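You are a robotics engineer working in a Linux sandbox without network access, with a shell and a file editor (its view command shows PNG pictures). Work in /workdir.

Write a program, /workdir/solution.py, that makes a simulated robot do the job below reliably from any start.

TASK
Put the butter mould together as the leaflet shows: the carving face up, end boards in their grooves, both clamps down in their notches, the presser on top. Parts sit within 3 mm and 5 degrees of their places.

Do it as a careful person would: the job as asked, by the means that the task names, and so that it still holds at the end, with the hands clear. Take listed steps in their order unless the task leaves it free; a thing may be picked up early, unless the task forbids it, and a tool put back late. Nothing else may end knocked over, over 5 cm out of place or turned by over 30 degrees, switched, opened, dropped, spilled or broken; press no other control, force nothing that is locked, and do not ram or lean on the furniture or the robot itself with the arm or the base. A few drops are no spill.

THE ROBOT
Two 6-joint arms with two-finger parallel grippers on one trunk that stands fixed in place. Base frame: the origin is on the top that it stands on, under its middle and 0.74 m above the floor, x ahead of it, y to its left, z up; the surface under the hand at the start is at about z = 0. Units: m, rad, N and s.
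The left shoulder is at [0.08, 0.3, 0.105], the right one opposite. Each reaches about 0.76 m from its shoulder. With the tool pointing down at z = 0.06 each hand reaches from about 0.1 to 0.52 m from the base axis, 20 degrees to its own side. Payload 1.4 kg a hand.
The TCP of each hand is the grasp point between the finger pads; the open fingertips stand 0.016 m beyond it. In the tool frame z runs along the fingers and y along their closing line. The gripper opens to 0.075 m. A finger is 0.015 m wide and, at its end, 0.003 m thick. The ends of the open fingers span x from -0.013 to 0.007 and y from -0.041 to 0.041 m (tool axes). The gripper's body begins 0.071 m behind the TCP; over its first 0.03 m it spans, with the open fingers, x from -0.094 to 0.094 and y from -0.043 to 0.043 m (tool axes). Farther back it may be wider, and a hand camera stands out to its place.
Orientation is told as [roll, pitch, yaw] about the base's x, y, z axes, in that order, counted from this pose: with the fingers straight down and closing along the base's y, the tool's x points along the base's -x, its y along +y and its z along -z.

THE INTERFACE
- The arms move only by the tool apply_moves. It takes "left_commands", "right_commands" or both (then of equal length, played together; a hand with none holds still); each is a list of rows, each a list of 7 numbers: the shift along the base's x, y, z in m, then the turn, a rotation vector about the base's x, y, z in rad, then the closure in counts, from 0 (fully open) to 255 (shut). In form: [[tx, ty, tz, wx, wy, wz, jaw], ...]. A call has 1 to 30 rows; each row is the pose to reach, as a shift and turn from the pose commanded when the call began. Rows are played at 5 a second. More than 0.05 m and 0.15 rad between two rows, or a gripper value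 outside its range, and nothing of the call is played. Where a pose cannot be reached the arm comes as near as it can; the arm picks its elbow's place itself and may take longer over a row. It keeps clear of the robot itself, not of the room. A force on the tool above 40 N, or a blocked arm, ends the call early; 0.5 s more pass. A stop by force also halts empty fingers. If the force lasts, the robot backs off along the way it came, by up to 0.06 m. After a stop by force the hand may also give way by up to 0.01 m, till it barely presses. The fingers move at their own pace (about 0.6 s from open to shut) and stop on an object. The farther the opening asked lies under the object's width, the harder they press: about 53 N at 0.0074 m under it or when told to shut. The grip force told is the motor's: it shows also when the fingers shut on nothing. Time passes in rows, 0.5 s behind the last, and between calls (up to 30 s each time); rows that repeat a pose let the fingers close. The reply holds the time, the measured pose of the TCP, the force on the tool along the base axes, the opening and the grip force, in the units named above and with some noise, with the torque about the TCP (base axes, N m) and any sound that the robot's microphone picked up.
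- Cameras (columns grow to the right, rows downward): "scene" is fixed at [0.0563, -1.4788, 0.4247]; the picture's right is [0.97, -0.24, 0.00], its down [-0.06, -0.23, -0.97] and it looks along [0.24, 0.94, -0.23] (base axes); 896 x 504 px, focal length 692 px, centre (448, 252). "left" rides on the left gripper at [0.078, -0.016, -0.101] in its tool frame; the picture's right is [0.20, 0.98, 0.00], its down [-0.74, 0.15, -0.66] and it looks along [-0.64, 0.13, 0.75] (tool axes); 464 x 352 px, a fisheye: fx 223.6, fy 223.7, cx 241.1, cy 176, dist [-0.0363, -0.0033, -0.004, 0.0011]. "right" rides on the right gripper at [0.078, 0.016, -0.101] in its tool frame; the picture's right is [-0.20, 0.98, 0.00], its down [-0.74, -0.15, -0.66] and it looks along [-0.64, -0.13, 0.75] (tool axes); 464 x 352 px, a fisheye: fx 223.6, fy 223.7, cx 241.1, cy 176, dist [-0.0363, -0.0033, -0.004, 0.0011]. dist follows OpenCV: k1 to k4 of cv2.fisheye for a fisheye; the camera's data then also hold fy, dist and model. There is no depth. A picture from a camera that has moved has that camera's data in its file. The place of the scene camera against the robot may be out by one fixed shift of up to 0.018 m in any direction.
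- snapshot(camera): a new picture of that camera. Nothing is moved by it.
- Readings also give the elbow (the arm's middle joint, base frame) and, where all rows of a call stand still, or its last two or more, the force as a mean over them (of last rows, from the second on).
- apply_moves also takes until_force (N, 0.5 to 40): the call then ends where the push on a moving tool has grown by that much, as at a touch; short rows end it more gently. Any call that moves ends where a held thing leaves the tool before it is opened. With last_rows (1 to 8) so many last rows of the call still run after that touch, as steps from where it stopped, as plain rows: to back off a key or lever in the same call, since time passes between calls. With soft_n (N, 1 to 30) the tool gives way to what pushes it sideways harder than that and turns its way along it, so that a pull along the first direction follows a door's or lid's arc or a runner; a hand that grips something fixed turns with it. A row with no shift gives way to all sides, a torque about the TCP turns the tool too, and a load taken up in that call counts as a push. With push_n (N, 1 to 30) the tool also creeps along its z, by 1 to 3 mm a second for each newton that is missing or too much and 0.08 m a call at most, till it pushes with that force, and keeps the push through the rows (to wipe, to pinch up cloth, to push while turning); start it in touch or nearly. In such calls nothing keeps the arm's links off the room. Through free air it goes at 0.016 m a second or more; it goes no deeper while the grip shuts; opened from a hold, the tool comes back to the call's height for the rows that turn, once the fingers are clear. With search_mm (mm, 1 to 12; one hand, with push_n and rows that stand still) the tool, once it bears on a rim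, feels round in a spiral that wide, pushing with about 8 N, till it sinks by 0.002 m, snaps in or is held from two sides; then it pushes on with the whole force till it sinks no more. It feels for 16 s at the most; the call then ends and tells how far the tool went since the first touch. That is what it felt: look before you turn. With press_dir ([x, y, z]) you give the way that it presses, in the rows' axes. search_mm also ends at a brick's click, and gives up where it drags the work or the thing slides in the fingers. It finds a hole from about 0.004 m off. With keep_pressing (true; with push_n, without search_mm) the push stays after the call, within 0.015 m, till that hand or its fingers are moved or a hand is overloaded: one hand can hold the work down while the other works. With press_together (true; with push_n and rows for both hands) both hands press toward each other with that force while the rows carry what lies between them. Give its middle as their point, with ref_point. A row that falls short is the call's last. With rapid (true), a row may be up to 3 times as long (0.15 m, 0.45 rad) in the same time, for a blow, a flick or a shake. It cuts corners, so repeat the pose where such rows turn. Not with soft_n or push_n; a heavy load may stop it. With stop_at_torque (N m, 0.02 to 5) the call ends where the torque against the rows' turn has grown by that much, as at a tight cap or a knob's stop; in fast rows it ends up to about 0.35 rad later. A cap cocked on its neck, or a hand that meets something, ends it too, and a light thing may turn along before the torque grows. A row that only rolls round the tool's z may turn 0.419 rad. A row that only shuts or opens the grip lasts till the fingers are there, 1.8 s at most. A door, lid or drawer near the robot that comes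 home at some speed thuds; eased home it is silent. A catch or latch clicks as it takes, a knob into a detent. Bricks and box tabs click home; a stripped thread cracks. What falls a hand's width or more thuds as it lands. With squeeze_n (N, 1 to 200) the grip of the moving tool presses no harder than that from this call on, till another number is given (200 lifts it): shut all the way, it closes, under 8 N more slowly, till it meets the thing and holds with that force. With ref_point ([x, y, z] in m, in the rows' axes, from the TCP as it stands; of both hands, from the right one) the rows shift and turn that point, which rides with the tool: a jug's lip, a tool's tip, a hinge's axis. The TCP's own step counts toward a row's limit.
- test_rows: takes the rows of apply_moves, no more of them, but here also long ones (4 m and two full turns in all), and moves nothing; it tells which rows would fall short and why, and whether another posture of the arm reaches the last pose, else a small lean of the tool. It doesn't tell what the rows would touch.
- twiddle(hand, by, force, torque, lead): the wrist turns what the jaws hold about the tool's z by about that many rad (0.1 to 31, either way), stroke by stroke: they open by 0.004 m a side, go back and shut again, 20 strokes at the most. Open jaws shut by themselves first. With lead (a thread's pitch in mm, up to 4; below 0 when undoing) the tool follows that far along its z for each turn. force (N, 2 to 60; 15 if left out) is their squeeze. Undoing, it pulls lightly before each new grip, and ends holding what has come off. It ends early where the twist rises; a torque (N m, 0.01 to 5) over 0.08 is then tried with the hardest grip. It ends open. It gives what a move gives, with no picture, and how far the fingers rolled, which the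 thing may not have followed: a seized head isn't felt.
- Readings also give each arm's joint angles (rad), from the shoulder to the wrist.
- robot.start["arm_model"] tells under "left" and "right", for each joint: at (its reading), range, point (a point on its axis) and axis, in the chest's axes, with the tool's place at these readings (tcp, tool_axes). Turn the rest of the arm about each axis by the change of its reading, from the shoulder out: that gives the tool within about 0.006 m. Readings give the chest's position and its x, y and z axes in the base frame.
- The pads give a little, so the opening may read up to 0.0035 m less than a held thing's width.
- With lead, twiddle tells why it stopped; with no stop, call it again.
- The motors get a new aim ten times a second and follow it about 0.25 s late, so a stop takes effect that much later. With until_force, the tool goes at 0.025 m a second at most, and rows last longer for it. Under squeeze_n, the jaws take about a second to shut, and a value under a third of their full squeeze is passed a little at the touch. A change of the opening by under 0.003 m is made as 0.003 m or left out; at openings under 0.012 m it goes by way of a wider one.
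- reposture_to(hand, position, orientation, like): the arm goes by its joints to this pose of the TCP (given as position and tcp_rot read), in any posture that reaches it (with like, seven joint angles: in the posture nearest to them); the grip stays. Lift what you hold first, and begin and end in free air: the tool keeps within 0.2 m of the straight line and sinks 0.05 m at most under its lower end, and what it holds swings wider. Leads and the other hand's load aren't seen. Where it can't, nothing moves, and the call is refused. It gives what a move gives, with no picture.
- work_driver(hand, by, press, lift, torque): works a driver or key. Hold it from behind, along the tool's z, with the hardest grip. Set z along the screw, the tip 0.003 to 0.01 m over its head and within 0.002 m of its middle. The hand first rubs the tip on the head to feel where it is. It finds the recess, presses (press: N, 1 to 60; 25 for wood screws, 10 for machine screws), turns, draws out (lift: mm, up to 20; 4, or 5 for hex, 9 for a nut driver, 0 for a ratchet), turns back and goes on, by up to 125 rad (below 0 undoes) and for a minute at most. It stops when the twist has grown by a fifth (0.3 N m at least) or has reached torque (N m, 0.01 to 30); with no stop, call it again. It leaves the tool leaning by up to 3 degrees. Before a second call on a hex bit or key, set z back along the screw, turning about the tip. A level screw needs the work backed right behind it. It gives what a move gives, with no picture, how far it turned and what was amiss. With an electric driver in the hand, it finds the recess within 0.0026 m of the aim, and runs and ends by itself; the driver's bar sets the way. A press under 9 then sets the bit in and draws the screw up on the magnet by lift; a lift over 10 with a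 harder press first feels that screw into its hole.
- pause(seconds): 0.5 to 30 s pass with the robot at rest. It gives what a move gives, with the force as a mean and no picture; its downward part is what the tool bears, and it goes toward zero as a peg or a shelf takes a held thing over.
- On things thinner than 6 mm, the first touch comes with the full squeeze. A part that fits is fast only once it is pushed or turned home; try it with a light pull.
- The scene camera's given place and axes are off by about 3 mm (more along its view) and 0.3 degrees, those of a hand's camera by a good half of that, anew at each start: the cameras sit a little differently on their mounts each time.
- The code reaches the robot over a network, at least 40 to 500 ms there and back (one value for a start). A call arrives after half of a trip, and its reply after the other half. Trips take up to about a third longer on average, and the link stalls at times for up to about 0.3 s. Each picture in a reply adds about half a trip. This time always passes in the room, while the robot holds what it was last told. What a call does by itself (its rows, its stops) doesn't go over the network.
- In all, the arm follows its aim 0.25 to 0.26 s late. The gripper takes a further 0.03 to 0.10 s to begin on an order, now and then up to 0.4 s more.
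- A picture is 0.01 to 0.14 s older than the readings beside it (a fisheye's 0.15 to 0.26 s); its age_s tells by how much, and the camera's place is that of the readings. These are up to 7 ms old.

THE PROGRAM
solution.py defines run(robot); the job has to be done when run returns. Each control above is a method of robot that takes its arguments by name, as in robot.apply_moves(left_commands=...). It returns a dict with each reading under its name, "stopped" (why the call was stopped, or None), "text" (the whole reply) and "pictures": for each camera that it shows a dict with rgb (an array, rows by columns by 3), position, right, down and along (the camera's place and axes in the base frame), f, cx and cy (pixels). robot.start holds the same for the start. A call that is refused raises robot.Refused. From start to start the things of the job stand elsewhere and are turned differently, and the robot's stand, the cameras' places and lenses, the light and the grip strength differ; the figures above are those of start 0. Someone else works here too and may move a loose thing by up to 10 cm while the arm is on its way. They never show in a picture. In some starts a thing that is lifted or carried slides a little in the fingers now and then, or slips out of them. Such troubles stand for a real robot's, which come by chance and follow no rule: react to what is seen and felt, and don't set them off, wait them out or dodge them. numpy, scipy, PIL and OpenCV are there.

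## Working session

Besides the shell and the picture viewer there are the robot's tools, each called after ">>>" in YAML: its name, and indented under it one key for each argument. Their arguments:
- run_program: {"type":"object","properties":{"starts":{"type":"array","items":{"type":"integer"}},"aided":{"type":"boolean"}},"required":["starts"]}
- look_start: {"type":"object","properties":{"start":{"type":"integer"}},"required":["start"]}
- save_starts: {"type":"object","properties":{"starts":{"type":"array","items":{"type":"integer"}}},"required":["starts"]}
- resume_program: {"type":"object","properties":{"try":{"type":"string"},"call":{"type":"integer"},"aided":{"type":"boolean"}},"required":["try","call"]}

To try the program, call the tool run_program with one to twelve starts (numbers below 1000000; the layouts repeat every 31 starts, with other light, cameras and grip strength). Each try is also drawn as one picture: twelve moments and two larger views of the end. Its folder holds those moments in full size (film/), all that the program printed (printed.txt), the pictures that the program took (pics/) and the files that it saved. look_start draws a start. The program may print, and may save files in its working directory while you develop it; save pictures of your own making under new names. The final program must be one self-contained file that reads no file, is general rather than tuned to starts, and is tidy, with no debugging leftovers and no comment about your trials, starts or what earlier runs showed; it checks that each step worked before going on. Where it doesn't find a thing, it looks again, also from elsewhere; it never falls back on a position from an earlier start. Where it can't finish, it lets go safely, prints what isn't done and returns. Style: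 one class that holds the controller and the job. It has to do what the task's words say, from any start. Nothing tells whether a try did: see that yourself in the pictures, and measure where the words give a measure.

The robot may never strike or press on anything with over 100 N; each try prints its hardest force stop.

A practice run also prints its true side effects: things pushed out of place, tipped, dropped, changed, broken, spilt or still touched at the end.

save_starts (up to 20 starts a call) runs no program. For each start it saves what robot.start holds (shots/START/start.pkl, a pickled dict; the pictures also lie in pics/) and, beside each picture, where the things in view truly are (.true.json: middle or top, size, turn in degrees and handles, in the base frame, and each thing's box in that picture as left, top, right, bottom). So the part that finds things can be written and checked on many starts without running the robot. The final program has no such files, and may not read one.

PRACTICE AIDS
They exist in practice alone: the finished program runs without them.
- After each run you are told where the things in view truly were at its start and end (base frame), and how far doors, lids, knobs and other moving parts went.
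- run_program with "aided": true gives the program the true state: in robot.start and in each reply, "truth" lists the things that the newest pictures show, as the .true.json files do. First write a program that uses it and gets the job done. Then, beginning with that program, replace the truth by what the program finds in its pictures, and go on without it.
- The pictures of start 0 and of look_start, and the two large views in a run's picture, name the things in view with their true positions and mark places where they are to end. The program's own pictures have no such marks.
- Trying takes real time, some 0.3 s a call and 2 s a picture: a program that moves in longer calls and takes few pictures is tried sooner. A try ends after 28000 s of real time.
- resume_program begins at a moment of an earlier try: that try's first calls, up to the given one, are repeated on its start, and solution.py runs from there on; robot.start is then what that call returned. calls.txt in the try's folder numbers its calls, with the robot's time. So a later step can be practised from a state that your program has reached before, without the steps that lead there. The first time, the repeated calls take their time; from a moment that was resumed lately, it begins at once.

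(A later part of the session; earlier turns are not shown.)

```bash
cd /workdir && cat src/see.py src/main.py
```

```text
    # ---- seeing

    def snap(self, hand):
        """A picture of a hand's camera, with what is needed to measure in it."""
        arm = self.arms[hand]
        pic = self.robot.snapshot(camera=hand)["pictures"][hand]
        C, mask = self.tool(hand) @ self.mount(hand), view_mask(pic, self.mount(hand), arm.width)
        centres, radii = hand_balls(OTHER[hand], self.arms[OTHER[hand]].width)
        for P, radius in zip(apply(inv(C) @ self.tool(OTHER[hand]), centres), radii + 0.007):
            if P[2] > 0.03:
                cv2.circle(mask, np.round(project(pic, P)).astype(int).tolist(), round(pic["f"] * radius / norm(P)), 0, -1)
        return dict(hand=hand, pic=pic, image=pic["rgb"].astype(np.float32), mask=mask, C=C)

    def screens(self, view, without=()):
        """The things that are known, as bodies that hide others in a picture."""
        arm = self.arms[view["hand"]]
        return [dict(kind=t.kind, T=arm.grasp if t is arm.held else t.T, held=t is arm.held, hides=True)
                for t in self.things if t.seen and not t.lost and t not in without]

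    def camera_freedom(self, hand, C, mark, T):
        """One-sigma twists by which a camera may be off against a landmark at T."""
        spread = np.diag(np.r_[[0.001] * 3, [0.004] * 3] ** 2)
        if len(self.stations):
            x, y, yaw = self.stations[mark.station or 0]
            J = self.slopes(hand, [SimpleNamespace(q=self.arms[hand].q, camera=inv(flat(x, y, 0, yaw)) @ C, station=mark.station or 0)])[1][0]
            J[:, 2 * len(ARM_ERRORS):] *= mark.station is not None
            spread += J @ self.doubt @ J.T
        else:
            spread += np.diag(np.r_[[0.015] * 3, [0.05] * 3] ** 2)
        if mark.touched:
            moved = freedom(*FLAT, inv(C) @ T)
            spread += moved @ moved.T
        return np.linalg.cholesky(spread)

    def fit_camera(self, view, mark, T, parts):
        """Fits the camera to a landmark at T and to parts that stand firm on it."""
        hand = view["hand"]
        C = inv(self.arms[hand].fix) @ self.tool(hand) @ self.mount(hand)
        free = self.camera_freedom(hand, C, mark, T)
        slack = freedom(*(IN_SEAT if mark is self.base else IN_HOLDER))
        bodies = [dict(kind=mark.kind, T=T)] + [dict(kind=t.kind, T=T @ t.place, free=slack) for t in parts]
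        result = fit(dict(view, C=C), bodies + self.screens(view, [mark] + self.firm_on(mark)), free)
        self.saw(view, bodies, result, "camera")
        return result and dict(result, spread=free @ result["cov"][:6, :6] @ free.T)

    def locate(self, view, mark):
        """Places the camera against a landmark and calibrates by that; True if it matched, None if too little of it shows."""
        hand, arm, parts, odd = view["hand"], self.arms[view["hand"]], self.firm_on(mark), []
        while True:
            result = self.fit_camera(view, mark, mark.T, parts)
            if result is None:
                return None
            match, cover = result["match"][:len(parts) + 1], result["cover"][:len(parts) + 1]
            worst = np.argmin(np.where(cover > 8, match, 1))
            if worst == 0 or match[worst] > 0.6 or cover[worst] <= 8:
                break
            odd.append(parts.pop(worst - 1))
        if cover.sum() < 20 or match @ cover < 0.73 * cover.sum():
            return False if cover.sum() > 30 else None
        for t, T in zip(parts, result["T"][1:]):
            t.T, t.seen = T, True
        if mark.touched or norm(result["u"][:6]) > 5:
            mark.station, mark.touched = len(self.stations), False
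            self.stations = np.r_[self.stations, [(*mark.T[:2, 3], yaw_of(mark.T))]]
        floor = freedom([0.0003] * 3, [0.1] * 3, inv(self.mount(hand)))
        seen, weight = inv(mark.T) @ result["C"], inv(np.linalg.cholesky(4 * result["spread"] + floor @ floor.T))
        self.sightings.append(SimpleNamespace(hand=hand, q=arm.q, camera=seen, station=mark.station, weight=weight))
        self.calibrate()
        view["C"] = mark.T @ seen
        arm.fix = view["C"] @ inv(self.tool(hand) @ self.mount(hand)) @ arm.fix
        self.carry()
        for t in odd:
            self.check(view, t)
        return True

    def refit(self, view, thing, T, slacks, frame=np.eye(4)):
        """Fits one part, starting from T; a wider slack counts only where it fits clearly better."""
        best = SimpleNamespace(T=T, match=0.0, cover=0.0, score=-np.inf, slack=None)
        for slack in slacks:
            body = dict(kind=thing.kind, T=T, free=freedom(*slack, frame))
            result = fit(view, [body] + self.screens(view, [thing]), tries=150, rivals=5)
            self.saw(view, [body], result, "part")
            if result and (best.slack is None or (result["score"] > best.score + 2.5 and result["match"][0] > min(best.match + 0.15, 0.85))):
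                best = SimpleNamespace(T=result["T"][0], match=result["match"][0], cover=result["cover"][0], score=result["score"], slack=slack)
        return best

    def check(self, view, thing):
        """Measures a standing part; True if it matched. One that should show well and does not is lost."""
        found = self.refit(view, thing, thing.T, (AT_REST, LOOSE))
        if found.match > 0.7 and found.cover > 6:
            self.rest(thing, self.face_up(view, thing, found.T))
            return True
        if found.match < 0.5 and found.cover > 15:
            self.lose(thing)
        return False

    def face_up(self, view, thing, T):
        """The pose of a part, turned over if it is the plate and the face that shows belies it."""
        if thing.kind != "plate":
            return T
        shape, P = SHAPES["plate"], inv(view["C"]) @ T
        eye = inv(P)[:3, 3] - shape.middle
        if abs(eye[2]) < 0.5 * norm(eye):
            return T
        x, y = np.meshgrid(np.linspace(0.032, 0.048, 12), np.linspace(-0.009, 0.009, 12))
        spreads = []
        for end in (1, -1):
            uv = project(view["pic"], apply(P, np.stack([end * x, y, np.full(x.shape, shape.size[2] * (eye[2] > 0))], -1))).astype(np.float32)
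            if cv2.remap(view["mask"], uv, None, cv2.INTER_NEAREST).all():
                light = np.log(cv2.remap(view["image"], uv, None, cv2.INTER_LINEAR).sum(-1) + 10)
                spreads.append((light - light.mean(1, keepdims=True)).std())
        self.trace(f"  carving {np.round(spreads, 3)} eye {eye}")
        if spreads and (np.mean(spreads) > 0.035) != (eye[2] > 0):
            return T @ pose(2 * shape.middle, (np.pi, 0, 0))
        return T

    def check_grasp(self, view):
        """Measures where the held part sits in the fingers, in which it may have slid."""
        hand, arm = view["hand"], self.arms[view["hand"]]
        pads = inv(self.mount(hand) @ arm.anchor) @ pose((0, 0, FINGERTIP - arm.grip.depth / 2))
        found = self.refit(view, arm.held, view["C"] @ arm.anchor, (IN_HAND, SLID), pads)
        if found.match > 0.6:
            arm.grasp = inv(view["C"]) @ found.T
        if found.slack is SLID:
            self.trace(f"  slid {untwist(inv(arm.anchor) @ arm.grasp) * np.r_[[1000] * 3, [57.3] * 3]}")
            arm.anchor = arm.grasp
        self.carry()

    def look(self, hand, thing):
        """Measures a thing, and what the hand holds, in a new picture."""
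        arm, view = self.arms[hand], self.snap(hand)
        if arm.held is not None:
            self.check_grasp(view)
        if self.holder(thing) == OTHER[hand]:
            found = self.refit(view, thing, thing.T, (AT_REST, LOOSE))
            if found.match < 0.7:
                raise RuntimeError(f"the {thing.kind} is not seen in the other hand")
            arm.fix = thing.T @ inv(found.T) @ arm.fix
        elif thing is not arm.held:
            mark = thing if thing.kind in LANDMARKS else thing.home
            located = mark is not None and self.locate(view, mark)
            if thing.lost or not (located if thing is mark else self.check(view, thing)):
                if thing.place is None or located or thing.failures:
                    self.lose(thing)
                else:
                    self.lose(mark)
                raise RuntimeError(f"the {thing.kind} is not where it was")

    # ---- finding things

    def viewpoint(self, hand, spot):
        """Joint readings, high over the table and unlike earlier ones, from which the camera sees the land around a spot best."""
        arm = self.arms[hand]
        land = np.array([(*(spot + step), 0) for step in product(np.linspace(-0.2, 0.2, 7), repeat=2) if np.hypot(*step) < 0.22])
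        q = self.rng.uniform((-1.4, -0.8, 0.9, 0.3, 0.6, -1.9), (1.4, 0.9, 2.6, 1.35, 2.54, 1.9), (60000, 6))
        T = self.tool(hand, q)
        C = T @ self.mount(hand)
        fit_for = (T[:, 2, 3] > 0.2) & (np.abs(T[:, 0, 3] - 0.25) < 0.12) & (C[:, 2, 2] < -0.2)
        q, C = q[fit_for], C[fit_for]
        mask = view_mask(arm.lens, self.mount(hand), arm.width)
        local = apply(inv(C), land)
        uv = np.round(project(arm.lens, local)).astype(int).clip(0, np.array(mask.shape[::-1]) - 1)
        grain = norm(local) ** 2 / C[:, 2, 3, None] / arm.lens["f"]
        score = (mask[uv[..., 1], uv[..., 0]] * np.minimum(1, 0.0015 / grain)).mean(1) - 0.02 * np.abs(q - arm.q).max(1)
        for earlier in self.lookouts[-8:]:
            score -= 0.2 * np.exp(-(norm(C[:, :3, 3] - earlier[:3]) / 0.1) ** 2 - (norm(spot - earlier[3:]) / 0.1) ** 2)
        best = np.argsort(-score)[:100]
        best = best[np.argmax(np.minimum(self.gaps(hand, q[best]), 0.035))]
        self.lookouts.append(np.r_[C[best, :3, 3], spot])
        return q[best]

    def discover_landmark(self, view, clue, mark, spot):
        """Looks for a lost landmark in a picture, with the parts in its holders or seats."""
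        turns = flat(0, 0, 0, np.radians((0, 180) if mark is self.base else (0, 90, 180, 270)))
        guesses = [T @ turn for T in search(view, clue, mark.kind, spot, self.rng) for turn in turns] + [mark.T] * mark.seen
        parts, best, chosen = self.firm_on(mark), 25.0, None
        for T in guesses:
            result = self.fit_camera(view, mark, T, parts)
            if result and result["match"][0] > 0.75 and result["score"] > max(best, 0.25 * result["cover"].sum()):
                shown = (result["match"] > 0.7) & (result["cover"] > 8)
                self.trace(f"  {mark.kind}? {result['match'][:len(parts) + 1]} {result['cover'][:len(parts) + 1]} score {result['score']:.0f}")
                if shown[1:].sum() >= len(parts) / 2 and tint(view, clue, SHAPES[mark.kind], inv(result["C"]) @ T).mean() > 0.1:
                    best, chosen = result["score"], T
        if chosen is not None:
            self.move(mark, chosen)
            if self.locate(view, mark):
                if mark.kind == "tray" and not mark.seen:
                    self.scenery = (mark.T, BESIDE_TRAY)
                mark.seen, mark.lost = True, False

    def discover_part(self, view, clue, thing, spot):
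        """Looks for a lost part in a picture; the longer it has been sought, the less clearly it has to show."""
        shape, strict = SHAPES[thing.kind], max(1 - 0.1 * thing.sought, 0.5)
        flips = pose(shape.middle) @ pose(turn=np.pi * np.eye(4, 3, -1)) @ pose(-shape.middle)
        guesses = [T @ flip for T in search(view, clue, thing.kind, spot, self.rng) for flip in flips[:4 if thing.kind == "side" else 1]]
        fits = [self.refit(view, thing, T, [LOOSE]) for T in guesses + [thing.T] * thing.seen]
        for found in sorted(fits, key=lambda found: -found.score):
            colour = tint(view, clue, shape, inv(view["C"]) @ found.T).mean()
            room = self.room(apply(found.T, shape.skin), 0.0, thing)
            self.trace(f"  {thing.kind}? match {found.match:.2f} cover {found.cover:.0f} score {found.score:.0f} colour {colour:.2f} room {room * 1000:.0f}")
            if found.match > 0.75 and found.score > strict * max(12, 0.45 * found.cover) and colour > -0.1 and -0.01 < room < 0.02:
                turned = thing.kind in ("end", "plate") and found.T[2, 2] < 0
                thing.sought = 0
                return self.rest(thing, self.face_up(view, thing, found.T @ flips[int(turned)]))
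        thing.sought += thing.seen

    def missing(self):
        """The lost things that the job needs."""
        return [t for t in self.things if t.lost and (t.kind in PARTS or self.firm_on(t))]

    def survey(self, spot):
        """Looks at the table around a spot from high up."""
        hand = "left" if spot[1] > 0.05 else "right"
        self.park(OTHER[hand])
        if self.arms[hand].held is None:
            self.arms[hand].jaw = 0
        self.travel(hand, self.viewpoint(hand, np.array(spot)))
        self.study(self.snap(hand), spot)

    def study(self, view, spot):
        """Checks what is known around a spot in a picture, and seeks what is missing."""
        distance = {t.number: norm(t.T[:2, 3] - spot) for t in self.things}
        near = [t for t in self.things if t.seen and not t.lost and not self.holder(t) and distance[t.number] < 0.3]
        for mark in sorted((t for t in near if t.kind in LANDMARKS), key=lambda t: -distance[t.number]):
            if self.locate(view, mark) is False and distance[mark.number] < 0.15:
                self.lose(mark)
        for thing in near:
            if thing.kind not in LANDMARKS and thing.place is None and distance[thing.number] < 0.2:
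                self.check(view, thing)
        for kind in (*LANDMARKS, "presser", "side", "plate", "clamp", "end"):
            for thing in self.missing():
                if thing.kind == kind and (kind in LANDMARKS or thing.seen or self.all("tray")[0].seen):
                    discover = self.discover_landmark if kind in LANDMARKS else self.discover_part
                    discover(view, clues(view, self.screens(view)), thing, spot)
                    self.trace(f"{'no' if thing.lost else 'FOUND'} {thing.kind} {untwist(thing.T) * np.r_[[1000] * 3, [57.3] * 3]}")

    def find(self):
        """Seeks the missing things, first where they were last seen, then all over the table, again from other viewpoints."""
        for spread in (0.0, 0.04, 0.08):
            for thing in self.missing():
                last = thing if thing.seen else self.all("tray")[0]
                for aside in (0.0, 0.05):
                    if thing.lost and last.seen:
                        self.survey(last.T[:2, 3] + aside * self.rng.normal(size=2))
            for spot in OUTLOOKS:
                if self.missing():
                    self.survey(spot + spread * self.rng.normal(size=2))
        if self.missing():
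            raise LookupError("not found: " + ", ".join(t.kind for t in self.missing()))

    def saw(self, view, bodies, result, what):
        pass

    def trace(self, text, hand=None, T=None):
        pass


def run(robot):
    job = ButterMould(robot)
    try:
        job.work()
    except LookupError as trouble:
        print("Giving up,", trouble)
    job.finish()
```

```bash
cd /workdir && cat src/ctl.py
```

```text
class ButterMould:
    """The controller of both arms and the job itself. A step that goes wrong raises RuntimeError."""

    def __init__(self, robot):
        self.robot = robot
        self.rng = np.random.default_rng(0)
        self.arms = {}
        for hand in SIGN:
            q, lens = read_joints(robot.start, hand), robot.start["pictures"][hand]
            self.arms[hand] = SimpleNamespace(
                q=q, goal=q, aim=forward(hand, q)[-1], astray=True, bias=np.zeros(6), jaw=0, width=robot.start[hand + "_width"],
                lens=lens, mount=inv(forward(hand, q)[-1]) @ camera_pose(lens), errors=np.zeros(len(ARM_ERRORS)), fix=np.eye(4),
                held=None, grip=None, grasp=None, anchor=None)
        self.sightings, self.stations, self.doubt = [], np.zeros((0, 3)), np.diag(np.tile(ARM_ERRORS, 2) ** 2)
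        self.things, self.lookouts, self.scenery = [], [], (np.eye(4), FAR_HALF)
        for kind, holders in LANDMARKS.items():
            mark = self.add(kind)
            for part, place in holders:
                self.add(part, mark, place)
        self.add("presser")
        self.add("plate")
        self.base, self.base_spot = self.all("base")[0], None
        self.task = (self.base, None)

    # ---- the things on the table

    def add(self, kind, home=None, place=None):
        """Lists a thing. Its home is the landmark that it rests on, and its place there is known if it stands in a holder or seat."""
        self.things.append(SimpleNamespace(number=len(self.things), kind=kind, T=np.eye(4) if place is None else place, home=home, place=place,
                                           seen=False, lost=home is None, station=None, touched=True, sought=0, failures=0))
        return self.things[-1]

    def all(self, kind):
        return [t for t in self.things if t.kind == kind]

    def firm_on(self, mark):
        """The parts that stand in a landmark's holders or seats."""
        return [t for t in self.things if t.home is mark and t.place is not None]

    def holder(self, thing):
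        """The hand that holds a thing, if any."""
        return next((hand for hand, arm in self.arms.items() if arm.held is thing), None)

    def move(self, mark, T):
        """Takes a landmark, and all that rests on it, to be elsewhere."""
        shift = T @ inv(mark.T)
        for t in self.things:
            if t is mark or t.home is mark:
                t.T = shift @ t.T

    def lose(self, thing):
        thing.lost, thing.touched, thing.home, thing.place = True, True, None, None

    def rest(self, thing, T):
        """Notes where a part is seen, on which landmark, and whether it sits in a seat."""
        thing.T, thing.seen, thing.lost = T, True, False
        if thing.place is not None and apart(T, thing.home.T @ thing.place, SHAPES[thing.kind].corners) < 0.004:
            return
        middle = apply(T, [SHAPES[thing.kind].middle]) * (1, 1, 0) + (0, 0, 0.004)
        marks = [m for m in self.things if m.kind in LANDMARKS and m.seen and box_gaps(middle, m.T, SHAPES[m.kind].boxes) < 0]
        thing.home, thing.place = next(iter(marks), None), None
        for seat in np.concatenate(STEPS[thing.kind]):
            if thing.home is self.base and apart(T, self.base.T @ seat, SHAPES[thing.kind].corners) < 0.004:
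                thing.place = seat

    # ---- the arms' true geometry

    def tool(self, hand, q=None):
        """The true pose of the tool for joint readings (the latest ones if none are given)."""
        arm = self.arms[hand]
        q = arm.q if q is None else q
        return arm.fix @ footing(hand, arm.errors) @ forward(hand, q + skew(q, arm.errors))[-1]

    def solve(self, hand, T):
        """The joint readings at which the tool is truly at T."""
        arm = self.arms[hand]
        q = true = joints(hand, inv(arm.fix @ footing(hand, arm.errors)) @ T)
        for _ in range(3):
            q = true - skew(q, arm.errors)
        return q

    def mount(self, hand):
        """The camera's true pose in the tool frame."""
        return self.arms[hand].mount @ twist(self.arms[hand].errors[16:])

    def in_hand(self, hand):
        """The pose of the held part in the tool frame."""
        return self.mount(hand) @ self.arms[hand].grasp

    def carry(self):
        """Brings the poses of held parts up to date."""
        for hand, arm in self.arms.items():
            if arm.held is not None:
                arm.held.T = self.tool(hand) @ self.in_hand(hand)

    def misfits(self, hand, sightings, errors, stations):
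        """Twists from the camera poses that were seen to those that arm errors and landmark stations predict."""
        q, seen, at = (np.array([getattr(s, key) for s in sightings]) for key in ("q", "camera", "station"))
        errors, stations = errors[..., None, :], stations[..., at, :]
        camera = footing(hand, errors) @ forward(hand, q + skew(q, errors))[-1] @ self.arms[hand].mount @ twist(errors[..., 16:])
        return untwist(inv(flat(stations[..., 0], stations[..., 1], 0, stations[..., 2]) @ seen) @ camera)

    def slopes(self, hand, sightings):
        """The misfits of one arm's sightings, and their derivatives by all arm errors and stations."""
        errors, n, step = self.arms[hand].errors, len(ARM_ERRORS), 1e-5
        by_arm = self.misfits(hand, sightings, errors + step * np.eye(n + 1, n, -1), self.stations)
        by_station = self.misfits(hand, sightings, errors, self.stations + step * np.eye(3)[:, None])
        J = np.zeros((len(sightings), 6, 2 * n + self.stations.size))
        first = n * list(SIGN).index(hand)
        J[:, :, first:first + n] = np.moveaxis(by_arm[1:] - by_arm[0], 0, -1) / step
        for i, s in enumerate(sightings):
            J[i, :, 2 * n + 3 * s.station:][:, :3] = (by_station[:, i] - by_arm[0, i]).T / step
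        return by_arm[0], J

    def calibrate(self):
        """Fits the errors of both arms and the stations of the landmarks to all sightings."""
        n, before = len(ARM_ERRORS), self.stations.copy()
        for turn in range(3):
            H = np.diag(np.r_[np.tile(ARM_ERRORS, 2) ** -2.0, np.ones(self.stations.size)])
            g = H @ np.concatenate([arm.errors for arm in self.arms.values()] + [np.zeros(self.stations.size)])
            for hand in SIGN:
                own = [s for s in self.sightings if s.hand == hand]
                if own:
                    misfit, J = self.slopes(hand, own)
                    weight = np.array([s.weight for s in own])
                    misfit, J = (weight @ misfit[..., None])[..., 0], weight @ J
                    trust = 1 / np.sqrt(1 + norm(misfit) ** 2 / 16)
                    if turn == 0 and own[-1] is self.sightings[-1]:
                        trust[-1] = 1
                    misfit, J = (misfit * trust[:, None]).ravel(), (J * trust[:, None, None]).reshape(-1, len(g))
                    H, g = H + J.T @ J, g + J.T @ misfit
            self.doubt = inv(H)
            step = -self.doubt @ g
            for k, arm in enumerate(self.arms.values()):
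                arm.errors = arm.errors + step[k * n:(k + 1) * n]
            self.stations = self.stations + step[2 * n:].reshape(-1, 3)
        for mark in self.things:
            if mark.station is not None:
                (x0, y0, yaw0), (x, y, yaw) = before[mark.station], self.stations[mark.station]
                self.move(mark, flat(x, y, 0, yaw) @ inv(flat(x0, y0, 0, yaw0)) @ mark.T)

    # ---- moving

    def note(self, reply):
        """Takes the readings from a reply, and notices a part that has left the fingers."""
        for hand, arm in self.arms.items():
            arm.q, arm.width = read_joints(reply, hand), reply[hand + "_width"]
        self.carry()
        for hand, arm in self.arms.items():
            if arm.held is not None and arm.width < arm.grip.width - 0.007:
                thing, arm.held = arm.held, None
                self.lose(thing)
                raise RuntimeError(f"the {thing.kind} slipped out of the {hand} hand")

    def take_over(self, hand):
        """Commands an arm to where it is believed to be commanded, so that its commanded pose is known."""
        arm = self.arms[hand]
        angles = Rotation.from_matrix((arm.aim @ TOOL_DOWN)[:3, :3]).as_euler("xyz")
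        arm.astray = False
        self.note(self.robot.reposture_to(hand=hand, position=arm.aim[:3, 3].tolist(), orientation=angles.tolist()))

    def play(self, hand, way, opening=None):
        """Sends the arm through joint readings, adding rows where a step would be too long."""
        arm = self.arms[hand]
        if opening is not None:
            arm.jaw = float(np.clip(255 * (1 - opening / FULL_OPEN), 0, 255))
        way, poses = np.array(way) + arm.bias, []
        for q0, q1 in zip([joints(hand, arm.aim), *way], way):
            fine = forward(hand, np.linspace(q0, q1, 9))[-1]
            pace = max(norm(np.diff(fine[:, :3, 3], axis=0)).max() / 0.035, norm(untwist(inv(fine[:-1]) @ fine[1:])[:, 3:]).max() / 0.125)
            poses += list(forward(hand, np.linspace(q0, q1, int(8 * pace) + 2)[1:])[-1])
        poses = np.array(poses)
        while len(poses):
            turns = untwist(poses[:30] @ inv(arm.aim))[:, 3:]
            count = int(np.argmax(np.r_[norm(turns) > 1.7, True]))
            rows = np.c_[poses[:count, :3, 3] - arm.aim[:3, 3], turns[:count], [arm.jaw] * count]
            reply = self.robot.apply_moves(**{hand + "_commands": rows.tolist()})
            arm.aim, poses = poses[count - 1], poses[count:]
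            if reply["stopped"]:
                arm.aim, arm.bias, arm.astray = forward(hand, read_joints(reply, hand))[-1], np.zeros(6), True
            arm.goal = joints(hand, arm.aim) - arm.bias
            self.note(reply)
            if reply["stopped"]:
                raise RuntimeError(f"the {hand} arm was stopped: {reply['stopped']}")

    def line(self, hand, T, step=0.01):
        """Joint readings on the straight way from the tool's goal to T."""
        A = self.tool(hand, self.arms[hand].goal)
        return list(self.solve(hand, between(A, T, int(apart(A, T, 0.06 * np.eye(3)) / step) + 1)))

    @staticmethod
    def shake(q, count=10, first=2.2, last=0.6):
        """A tremble about joint readings, or along a way of them, which frees the joints from their friction."""
        return list(q + (np.linspace(first, last, count) * (-1) ** np.arange(count))[:, None] * FRICTION)

    def off(self, hand, T):
        """How far the underside of the held part, or else a fingertip, is from where it would be with the tool at T."""
        held = self.arms[hand].held
        points = [(0, y, FINGERTIP) for y in (-0.02, 0.02)] if held is None else apply(self.in_hand(hand), SHAPES[held.kind].corners[::2])
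        return apart(self.tool(hand), T, points)

    def settle(self, hand, T, within, rounds):
        """Brings the tool to T in free air, learning by how much the arm has to be sent beyond it."""
        arm = self.arms[hand]
        way, q = self.line(hand, T), self.solve(hand, T)
        for _ in range(rounds):
            self.play(hand, way + self.shake(q) + [q, q])
            arm.bias, way = np.clip(arm.bias + 0.5 * (q - arm.q), -0.03, 0.03), []
            if self.off(hand, T) < within:
                break

    # ---- keeping clear

    def balls(self, hand, q):
        """Centres and radii of balls that cover a hand and what it holds, and, as the last ten, its arm."""
        arm = self.arms[hand]
        centres, radii = hand_balls(hand, arm.width)
        if arm.held is not None:
            skin = apply(self.in_hand(hand), SHAPES[arm.held.kind].skin)
            centres, radii = np.r_[centres, skin], np.r_[radii, np.zeros(len(skin))]
        frames = [arm.fix @ footing(hand, arm.errors) @ F for F in forward(hand, q + skew(q, arm.errors))]
        links = [np.linspace(frames[k][..., :3, 3], frames[k + 1][..., :3, 3], 5, axis=-2) for k in (1, 2)]
        return np.concatenate([apply(frames[-1], centres)] + links, -2), np.r_[radii, [0.048] * 10]

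    def room(self, centres, radii, without=None, floor=0.0):
        """The clearance, up to 5 cm, of sets of balls from the table and from all that stands on it."""
        things = [(t.T, SHAPES[t.kind].boxes) for t in self.things if t.seen and t is not without and not self.holder(t)]
        radii = np.broadcast_to(radii, centres.shape[:-1])
        gap = np.minimum(centres[..., 2] - radii - floor, 0.05)
        for T, boxes in [(np.eye(4), box[None]) for box in FIXTURES] + [self.scenery] + things:
            bounds = np.stack([boxes[..., 0].min(0), boxes[..., 1].max(0)], -1)[None]
            near = box_gaps(centres, T, bounds) - radii < gap
            gap[near] = np.minimum(gap[near], box_gaps(centres[near], T, boxes) - radii[near])
        return gap.min(-1)

    def gaps(self, hand, q):
        """The clearance of an arm on its travels, at each of some joint readings."""
        centres, radii = self.balls(hand, q)
        others, sizes = self.balls(OTHER[hand], self.arms[OTHER[hand]].q)
        between_arms = (cdist(centres.reshape(-1, 3), others) - sizes).min(1).reshape(len(q), -1) - radii
        return np.minimum(self.room(centres[:, :-10], radii[:-10], floor=TRAVEL_HEIGHT - 0.045), between_arms.min(1))

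    def ascent(self, hand, q):
        """Joint readings on the way straight up from q to travelling height; the tool leans where the arm runs out of reach."""
        T = raised(self.tool(hand, q), np.arange(0, 0.2, 0.015))[:, None]
        leans = np.linspace(0, 0.9, 31)
        leaned = pose(turn=np.outer(leans, (np.sin(q[0]), -np.cos(q[0]), 0))) @ T
        leaned[..., :3, 3] = T[..., :3, 3]
        ways = self.solve(hand, leaned)
        way = ways[np.arange(len(ways)), np.argmax(np.minimum(margin(ways), 0.03) - 0.01 * leans, 1)]
        way[0] = q
        centres, radii = self.balls(hand, way)
        lowest = (centres[..., 2] - radii)[:, :-10].min(1)
        return list(way[:np.argmax(np.minimum(lowest, TRAVEL_HEIGHT)) + 1])

    def route(self, hand, start, goal):
        """Waypoints, if any are needed, of a clear way between two sets of joint readings."""
        levers = np.array([0.35, 0.35, 0.3, 0.25, 0.2, 0.12])
        nodes, known = np.array([start, goal]), {}
        ends = self.gaps(hand, nodes)

        def clear(i, j):
            if (i, j) not in known:
                q = np.linspace(nodes[i], nodes[j], int(norm((nodes[i] - nodes[j]) * levers) / 0.015) + 2)
                asked = np.minimum(0.03, (ends[:, None] - 0.003 + 0.15 * norm((q - nodes[:2, None]) * levers)).min(0))
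                known[i, j] = (self.gaps(hand, q) >= asked).all()
            return known[i, j]

        if clear(0, 1):
            return []
        for spread in (0.12, 0.25, 0.5):
            t = self.rng.uniform(-0.3, 1.3, (500, 1)).clip(0, 1)
            q = start * (1 - t) + goal * t + spread * self.rng.normal(size=(500, 6)) * (0.4, 1, 1, 1, 0.4, 0.2)
            q = q[margin(q) > 0.05]
            nodes, known = np.r_[nodes[:2], q[self.gaps(hand, q) > 0.035][:100] if len(q) else q], {}
            length = norm((nodes[:, None] - nodes) * levers)
            total = length[0, 2:, None] + length[2:, 2:] + length[2:, 1]
            for i, j in np.transpose(np.unravel_index(np.argsort(total, None), total.shape)) + 2:
                if len(known) < 300 and clear(0, i) and clear(j, 1) and clear(i, j):
                    return [nodes[i], nodes[j]]
        raise RuntimeError(f"there is no clear way for the {hand} arm")

    def travel(self, hand, goal):
        """Lifts a hand to travelling height and takes it to joint readings up there."""
        arm = self.arms[hand]
        rise = self.ascent(hand, arm.goal)
        if arm.astray:
            self.play(hand, rise)
            self.take_over(hand)
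            rise = rise[-1:]
        way = [*rise, rise[-1], *self.route(hand, rise[-1], goal), goal, goal]
        arm.bias = np.zeros(6)
        self.play(hand, way)

    def park(self, hand):
        """Draws a hand back, high and to its own side."""
        rest = np.array([0.6 * SIGN[hand], -0.5, 1.9, 1.1, np.pi / 2, 0.0])
        if np.abs(self.arms[hand].goal - rest).max() > 0.01:
            self.travel(hand, rest)

    def approach(self, hand, thing, target):
        """Brings the tool down to the pose that target() gives, looking at a thing from high up and again from there."""
        for turn in range(4):
            way = self.ascent(hand, self.solve(hand, target()))[::-1]
            if turn and self.off(hand, self.tool(hand, way[0])) < 0.03:
                self.play(hand, way + way[-1:])
                return self.look(hand, thing)
            self.travel(hand, way[0])
            self.look(hand, thing)
        raise RuntimeError(f"the {hand} hand does not get over the {thing.kind}")
```

```bash
cd /workdir && cat src/vis.py src/srch.py
```

```text
def project(pic, P):
    """Pixels of points given in a hand camera's frame."""
    r = np.maximum(np.hypot(P[..., 0], P[..., 1]), 1e-9)
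    a = np.arctan2(r, P[..., 2])
    a2, k = a * a, pic["dist"]
    s = a * (1 + a2 * (k[0] + a2 * (k[1] + a2 * (k[2] + a2 * k[3])))) / r
    return np.stack([pic["f"] * s * P[..., 0] + pic["cx"], pic["fy"] * s * P[..., 1] + pic["cy"]], -1)


def rays(pic, uv):
    """Unit rays of pixels in a hand camera's frame."""
    x, y = (uv[..., 0] - pic["cx"]) / pic["f"], (uv[..., 1] - pic["cy"]) / pic["fy"]
    d = np.maximum(np.hypot(x, y), 1e-9)
    a, k = d, pic["dist"]
    for _ in range(6):
        a2 = a * a
        a = d / (1 + a2 * (k[0] + a2 * (k[1] + a2 * (k[2] + a2 * k[3]))))
    s = np.sin(a) / d
    return np.stack([x * s, y * s, np.cos(a)], -1)


def camera_pose(pic):
    return pose(pic["position"], Rotation.from_matrix(np.array([pic["right"], pic["down"], pic["along"]]).T).as_rotvec())


def freedom(shift, turn, frame=np.eye(4)):
    """Columns of one-sigma twists: shifts along and turns (degrees) about the axes of a frame."""
    R, p = frame[:3, :3], frame[:3, 3]
    cols = [np.r_[R[:, a], 0, 0, 0] * s for a, s in enumerate(shift) if s]
    cols += [np.r_[np.cross(p, R[:, a]), R[:, a]] * np.radians(s) for a, s in enumerate(turn) if s]
    return np.array(cols).reshape(-1, 6).T


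def warmth(colour):
    """How much redder than blue colours are: most for wood, least for the trays."""
    return np.log((colour[..., 0].clip(0) + 6) / (colour[..., 2].clip(0) + 6))


def view_mask(pic, mount, width):
    """Pixels that show the room and not the fingers or the rim of the lens."""
    h, w = pic["rgb"].shape[:2]
    mask = np.zeros((h, w), np.uint8)
    cv2.circle(mask, (round(pic["cx"]), round(pic["cy"])), 228, 1, -1)
    mask[256:], mask[:2], mask[:, :2], mask[:, -2:] = 0, 0, 0, 0
    fingers = np.zeros((h, w), np.uint8)
    corners = np.array([(8, 0, 18), (8, 5, 18), (-9, 0, 18), (-9, 5, 18), (8, 0, -75), (8, 29, -75), (8, 29, -52), (-65, 0, -55), (-65, 8, -55)]) / 1000
    t = np.linspace(0, 1, 5)[:, None, None, None]
    hull = (corners[:, None] * t + corners[None] * (1 - t)).reshape(-1, 3)
    for s in (1, -1):
        uv = project(pic, apply(inv(mount), (hull + (0, width / 2, 0)) * (1, s, 1)))
        cv2.fillConvexPoly(fingers, cv2.convexHull(np.round(uv).astype(np.int32)), 1)
    core = cv2.erode(fingers, np.ones((1, 29), np.uint8))
    smooth = cv2.blur(pic["rgb"].astype(np.float32), (3, 3))
    warm, light = warmth(smooth), smooth.sum(-1)
    plain = (core & mask) > 0
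    other = (warm > np.median(warm[plain]) + 0.35) | (light > 2 * np.median(light[plain]))
    return cv2.erode(mask & ~(core | fingers & ~other), np.ones((3, 3), np.uint8))


def cast(bodies, poses, directions):
    """Depth and index of the body that each camera ray meets first (-1 for none)."""
    depth, which = np.full(len(directions), np.inf), np.full(len(directions), -1)
    for i, (body, T) in enumerate(zip(bodies, poses)):
        hit = first_hit(inv(T)[:3, 3], directions @ T[:3, :3], SHAPES[body["kind"]].boxes)
        which[hit < depth] = i
        depth = np.minimum(depth, hit)
    return depth, which


def seen_edges(view, bodies, poses):
    """The pieces of edge that the camera should see, with their pixels and normals."""
    pic, mask = view["pic"], view["mask"]
    used = [i for i, b in enumerate(bodies) if not b.get("hides")]
    owner = np.concatenate([np.full(len(SHAPES[bodies[i]["kind"]].mid), i) for i in used])
    index = np.concatenate([np.arange(len(SHAPES[bodies[i]["kind"]].mid)) for i in used])
    mid = np.concatenate([apply(poses[i], SHAPES[bodies[i]["kind"]].mid) for i in used])
    half = np.concatenate([SHAPES[bodies[i]["kind"]].half @ poses[i][:3, :3].T for i in used])
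    P = mid[:, None] + half[:, None] * np.linspace(-1, 1, 5)[:, None]
    uv = project(pic, P)
    along = uv[:, -1] - uv[:, 0]
    length = np.linalg.norm(along, axis=1)
    px = np.clip(np.round(uv).astype(int), 0, np.array(mask.shape[::-1]) - 1)
    keep = np.flatnonzero(mask[px[..., 1], px[..., 0]].all(1) & (length > 1.2))
    ends = P[keep][:, ::2].reshape(-1, 3)
    far = np.linalg.norm(ends, axis=1)
    clear = cast(bodies, poses, ends / far[:, None])[0] > far - 0.0007
    keep = keep[clear.reshape(-1, 3).all(1)]
    normal = along[keep, ::-1] * (1, -1) / length[keep, None]
    uv = uv[keep]
    beside = uv[:, 2, None] + normal[:, None] * np.array([-2.5, 2.5])[:, None]
    tones = np.array([SHAPES[b["kind"]].tone for b in bodies] + [0.0])
    tone = tones[cast(bodies, poses, rays(pic, beside.reshape(-1, 2)))[1]].reshape(-1, 2)
    gap = uv[None, :, 2] - uv[:, None, 2]
    across = np.abs((gap * normal[:, None]).sum(-1))
    crowd = (across < 2.2) & ((normal @ normal.T) ** 2 > 0.9) & (norm(gap) < 0.7 * length[keep] + 2)
    mid, half = mid[keep], half[keep]
    line = np.linalg.norm(np.cross(mid[None] - mid[:, None], half[:, None]), axis=-1) < 4e-4 * np.linalg.norm(half, axis=1)[:, None]
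    return dict(owner=owner[keep], index=index[keep], P=mid, uv=uv, normal=normal, step=np.sign(tone[:, 1] - tone[:, 0]),
                weight=np.minimum(length[keep] / 6, 1) * np.where((crowd & ~line).any(1), 0.25, 1.0))


def edge_peaks(view, edges, reach, count=5):
    """For each piece of edge, the offsets (pixels) and strengths of the sharpest steps across it."""
    n = len(edges["uv"])
    d = np.arange(-reach - 4, reach + 4.1, 0.5)
    at = (edges["uv"][:, :, None] + edges["normal"][:, None, None] * d[:, None]).astype(np.float32).reshape(n * 5, -1, 2)
    colour = cv2.remap(view["image"], at, None, cv2.INTER_CUBIC).reshape(n, 5, -1, 3).mean(1)
    valid = cv2.remap(view["mask"], at, None, cv2.INTER_NEAREST).reshape(n, 5, -1).all(1)[:, 8:-8]
    slope = colour[:, 3:] - colour[:, :-3]
    slope = (slope[:, 1:] + slope[:, :-1]) / 2
    size = np.linalg.norm(slope, axis=-1)
    here, before, after = size[:, 6:-6], size[:, 5:-7], size[:, 7:-5]
    level = np.linalg.norm(colour[:, 8:-8], axis=-1) + 40
    sharp = np.maximum(here - np.minimum(size[:, :-12], size[:, 12:]), 0) / level
    strength = sharp ** 2 / (sharp ** 2 + 0.035 ** 2)
    warm = warmth(colour)
    rise = (warm[:, 12:-4] - warm[:, 4:-12]) * edges["step"][:, None]
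    strength *= np.where(edges["step"][:, None] != 0, np.clip(rise / 0.2, 0.1, 1), 0.6)
    strength *= (here > before) & (here >= after) & valid
    offset = d[8:-8] + 0.25 * (after - before) / np.maximum(2 * here - before - after, 1e-6)
    best = np.argsort(-strength, 1)[:, :count]
    strength = np.take_along_axis(strength, best, 1)
    return np.where(strength > 0, np.take_along_axis(offset, best, 1), 0), strength


def fit(view, bodies, free=np.zeros((6, 0)), tries=80, rivals=4):
    """Fits the camera's pose and those of the bodies to the edges in a picture.

    view["C"] and each body's "T" are first guesses; free and each body's "free" hold their one-sigma twists.
    A body that is "held" has its pose in the camera's frame, the others in the room's; one that "hides" is not fitted.
    """
    frees = [free] + [b.get("free", np.zeros((6, 0))) for b in bodies]
    first = np.cumsum([0] + [f.shape[1] for f in frees])
    size = first[-1]
    rng = np.random.default_rng(0)

    def place(u):
        moves = [twist(f @ u[a:b]) for f, a, b in zip(frees, first, first[1:])]
        C = view["C"] @ moves[0]
        own = [b["T"] @ m for b, m in zip(bodies, moves[1:])]
        return C, own, [T if b.get("held") else inv(C) @ T for b, T in zip(bodies, own)]

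    def slopes(edges, poses):
        P, J = edges["P"], np.zeros((len(edges["P"]), size))
        g = np.stack([((project(view["pic"], P + e) - edges["uv"][:, 2]) * edges["normal"]).sum(1) for e in np.eye(3) * 1e-5], 1) / 1e-5
        for i, (b, T) in enumerate(zip(bodies, poses)):
            m = edges["owner"] == i
            own = g[m] @ T[:3, :3]
            J[m, first[i + 1]:first[i + 2]] = np.hstack([own, np.cross(apply(inv(T), P[m]), own)]) @ frees[i + 1]
            if not b.get("held"):
                J[m, :first[1]] = -np.hstack([g[m], np.cross(P[m], g[m])]) @ frees[0]
        return J

    def descend(u, reach, scatter, widths):
        """Fits from u and from starts scattered about it; returns all fits, their scores and what they rest on."""
        poses = place(u)[2]
        edges = seen_edges(view, bodies, poses)
        if len(edges["P"]) < 5:
            return None
        J = slopes(edges, poses)
        spread = np.percentile(norm(J), 85)
        if reach is None:
            reach, widths = np.clip(2.5 * spread, 6, 36), np.geomspace(np.clip(spread / 2, 2, 6), 1.2, 7)
        else:
            scatter = min(1.0, scatter / spread)
        offset, strength = edge_peaks(view, edges, round(reach), 6 if reach > 10 else 3)
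        U = u + scatter * rng.normal(size=(tries if scatter else 1, size))
        U[0] = u
        for s in widths:
            near = strength * np.exp(-0.5 * ((offset - ((U - u) @ J.T)[..., None]) / s) ** 2)
            total = near.sum(-1) + 1e-12
            w = edges["weight"] * total / (total + 0.25) / max(s, 0.7) ** 2
            H = (J.T * w[:, None]) @ J + np.eye(size)
            U = np.linalg.solve(H, ((w * ((near * offset).sum(-1) / total + J @ u)) @ J)[..., None])[..., 0]
        near = (strength * np.exp(-0.5 * ((offset - ((U - u) @ J.T)[..., None]) / 0.9) ** 2)).max(-1)
        score = (edges["weight"] * (np.log1p(near / 0.25) - 0.6)).sum(1) - 0.5 * (U ** 2).sum(1)
        order = np.argsort(-score)
        return dict(U=U[order], u=U[order[0]], score=score[order[0]], near=near[order[0]], H=H[order[0]], edges=edges, J=J)

    coarse = descend(np.zeros(size), None, 1.0, None)
    if coarse is None:
        return None
    starts, fits = [], []
    for u in coarse["U"]:
        if len(starts) < rivals and all(np.percentile(np.abs(coarse["J"] @ (u - v)), 90) > 2.5 for v in starts):
            starts.append(u)
            found = descend(u, 10, 4, np.geomspace(2.5, 0.9, 6))
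            fits.append(found and descend(found["u"], 4, 0, (1.2, 0.9, 0.7)))
    best = max(filter(None, fits), key=lambda found: found["score"], default=None)
    for _ in range(2):
        best = best and descend(best["u"], 4, 0, (0.7, 0.6, 0.6))
    if best is None:
        return None
    edges = best["edges"]
    cover = np.bincount(edges["owner"], edges["weight"], len(bodies))
    hits = np.bincount(edges["owner"], edges["weight"] * np.minimum(best["near"] / 0.4, 1), len(bodies))
    C, own, _ = place(best["u"])
    return dict(best, C=C, T=own, cover=cover, match=hits / np.maximum(cover, 1e-6), cov=inv(best["H"]))


def clues(view, bodies):
    """What a picture shows beyond some known bodies: maps of wood, of grey board, and of edges by their direction."""
    pic, mask, C = view["pic"], view["mask"] > 0, view["C"]
    h, w = mask.shape
    directions = rays(pic, np.stack(np.meshgrid(np.arange(0.5, w, 2), np.arange(0.5, h, 2)), -1))
    poses = [b["T"] if b.get("held") else inv(C) @ b["T"] for b in bodies]
    tones = np.array([SHAPES[b["kind"]].tone for b in bodies] + [0.0])
    known = tones[cast(bodies, poses, directions.reshape(-1, 3))[1]].reshape(directions.shape[:2])
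    down = directions @ C[:3, :3].T
    ground = C[:2, 3] - down[..., :2] * C[2, 3] / np.minimum(down[..., 2:], -1e-3)
    known, ground = known.repeat(2, 0).repeat(2, 1), ground.repeat(2, 0).repeat(2, 1)
    table = mask & (np.abs(ground - (0.3, 0)) < (0.33, 0.8)).all(-1)
    smooth = cv2.GaussianBlur(view["image"], (0, 0), 0.8)
    warm, light = warmth(smooth), np.log(smooth.sum(-1) + 10)
    bare = table & (light > np.percentile(light[table], 60))
    warm, light = warm - np.median(warm[bare]), light - np.median(light[bare])
    wood = np.clip((warm - 0.25 + np.clip(-0.4 * light - 0.3, 0, 0.25)) / 0.1, -1, 1)
    board = np.where(wood > 0, 0, np.clip((-warm - 0.15) / 0.1, -1, 1))
    fresh = np.ones((h, w), np.float32)
    if bodies:
        lines = seen_edges(view, [dict(b, hides=False) for b in bodies], poses)["uv"]
        cv2.polylines(fresh, np.round(lines[:, 2:3] + 1.4 * (lines[:, ::4] - lines[:, 2:3])).astype(np.int32), False, 0.3, 3)
    slope = np.stack(np.gradient(smooth, axis=(1, 0)), -1) / (norm(smooth) + 40)[..., None, None]
    edges = []
    for angle in np.arange(8) * np.pi / 8:
        along = np.array([np.cos(angle), np.sin(angle)])
        stroke = cv2.line(np.zeros((7, 7), np.float32), *(np.round(3 + s * along).astype(int).tolist() for s in (-3, 3)), 1)
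        step = norm(cv2.filter2D(slope @ (along[::-1] * (1, -1)), -1, stroke / stroke.sum()))
        step = np.maximum(step - 1.5 * cv2.filter2D(norm(slope @ along), -1, stroke / stroke.sum()), 0)
        ridge = step > 0.6 * cv2.dilate(step, np.ones((5, 5), np.uint8))
        edges.append((fresh * ridge * step ** 2 / (step ** 2 + 0.012 ** 2)).astype(np.float32))
    blurred = [[(cv2.GaussianBlur(cv2.dilate(e, np.ones((k, k), np.uint8)), (0, 0), 0.5 * k) - 0.35) * mask for e in edges] for k in (5, 3, 1)]
    colour = {1.0: np.where(known > 0, np.minimum(wood, 0.05), wood) * mask, -1.0: np.where(known < 0, -1, board) * mask}
    return dict(edges=np.array(blurred), colour=colour, ground=ground, table=table)


def tint(view, clue, shape, T):
    """How much of a shape's own colour shows at points within it, for poses T in the camera's frame: from -1 to 1."""
    u, v = np.round(project(view["pic"], apply(T, shape.core))).astype(int).clip(0, np.array(view["mask"].shape[::-1]) - 1).T
    return clue["colour"][shape.tone][v, u]


def likeness(view, clue, shape, T, level):
    """How well a shape at poses T in the camera's frame fits the clues, in pixels of edge."""
    pic = view["pic"]
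    eye = -(T[:, None, :3, 3] @ T[:, :3, :3])[:, 0] - shape.middle
    area = np.abs(eye) @ (shape.size.prod() / shape.size) * pic["f"] ** 2 / norm(eye) ** 3
    which, piece = np.nonzero(shape.shown[(eye @ SPHERE.T).argmax(1)])
    uv = project(pic, apply(T, shape.long_mid)[which, piece])
    run = project(pic, apply(T, shape.long_mid + shape.long_half)[which, piece]) - uv
    u, v = np.round(uv).astype(int).clip(0, np.array(view["mask"].shape[::-1]) - 1).T
    direction = np.round(np.arctan2(run[:, 1], run[:, 0]) * 8 / np.pi).astype(int) % 8
    lines = np.bincount(which, 2 * norm(run) * clue["edges"][level, direction, v, u], len(T))
    return lines + np.sqrt(area) * 6 * np.minimum(tint(view, clue, shape, T), 0.2).mean(0)


def search(view, clue, kind, spot, rng, count=40000):
    """The likeliest poses of a thing near a spot, the best first; a part may lie on any of its faces, or lean."""
    shape, C, loose = SHAPES[kind], view["C"], kind not in LANDMARKS
    near = clue["table"] & (norm(clue["ground"] - spot) < 0.3) & (clue["colour"][shape.tone] > -0.5)
    if not near.any():
        return []
    v, u = np.nonzero(near)
    chance = np.maximum(clue["colour"][shape.tone][near], 0.15)
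    down = rays(view["pic"], np.c_[u, v][rng.choice(len(u), count, p=chance / chance.sum())]) @ C[:3, :3].T
    T = flat(0, 0, 0, rng.uniform(0, 2 * np.pi, count))
    support = np.zeros(count)
    if loose:
        support = rng.choice((0, 0.008, 0.022, 0.04, 0.08), count, p=(0.3, 0.35, 0.2, 0.1, 0.05))
        lean = rng.uniform(-0.8, 0.8, count) * (rng.random(count) < 0.4)
        chance = np.abs(CUBE[:, 2, :3]) @ (1 / shape.size) * np.where(CUBE[:, 2, 2] > 0.5, 2, 1)
        T = T @ pose(turn=lean[:, None] * np.eye(3)[rng.integers(2, size=count)]) @ CUBE[rng.choice(len(CUBE), count, p=chance / chance.sum())]
    height = support + np.abs(T[:, 2, :3]) @ shape.size / 2
    T[:, :3, 3] = C[:3, 3] + down * ((height - C[2, 3]) / down[:, 2])[:, None]
    T, origin = inv(C) @ T, pose(-shape.middle)
    score = np.concatenate([likeness(view, clue, shape, some @ origin, 0) for some in np.array_split(T, 10)])
    sway = (0.003, 0.003, 0.003, 0.04, 0.04, 0.04) if loose else (0.004, 0.004, 0.002, 0.012, 0.012, 0.03)
    for keep, level, size in ((400, 0, 2.0), (300, 0, 1.4), (200, 1, 1.0), (150, 1, 0.7), (100, 2, 0.5), (100, 2, 0.35), (100, 2, 0.25)):
        steps = size * rng.normal(size=(keep, 30, 6)) * sway * (rng.random((keep, 30, 6)) < 0.6)
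        steps[:, 0] = 0
        tried = T[np.argsort(-score)[:keep], None] @ twist(steps)
        rise = C[2] @ tried
        low = rise[..., 3] - np.abs(rise[..., :3]) @ shape.size / 2
        score = likeness(view, clue, shape, tried.reshape(-1, 4, 4) @ origin, level).reshape(keep, -1)
        score -= 5000 * np.maximum(np.maximum(-low - 0.015, low - (0.095 if loose else 0.015)), 0)
        T, score = tried[np.arange(keep), score.argmax(1)], score.max(1)
    found, corners = [], shape.corners - shape.middle
    for i in np.argsort(-score):
        distinct = all(norm(apply(T[i], corners)[:, None] - apply(F, corners)).min(1).max() > 0.012 for F in found)
        if score[i] > max(20, 0.6 * score.max()) and distinct:
            found.append(T[i])
    found = [C @ F for F in found[:4]]
    if not loose:
        found = [flat(*(F[:3, 3] + (F - C)[:3, 3] * (shape.middle[2] - F[2, 3]) / (F - C)[2, 3]), yaw_of(F)) for F in found]
    return [F @ origin for F in found]
```

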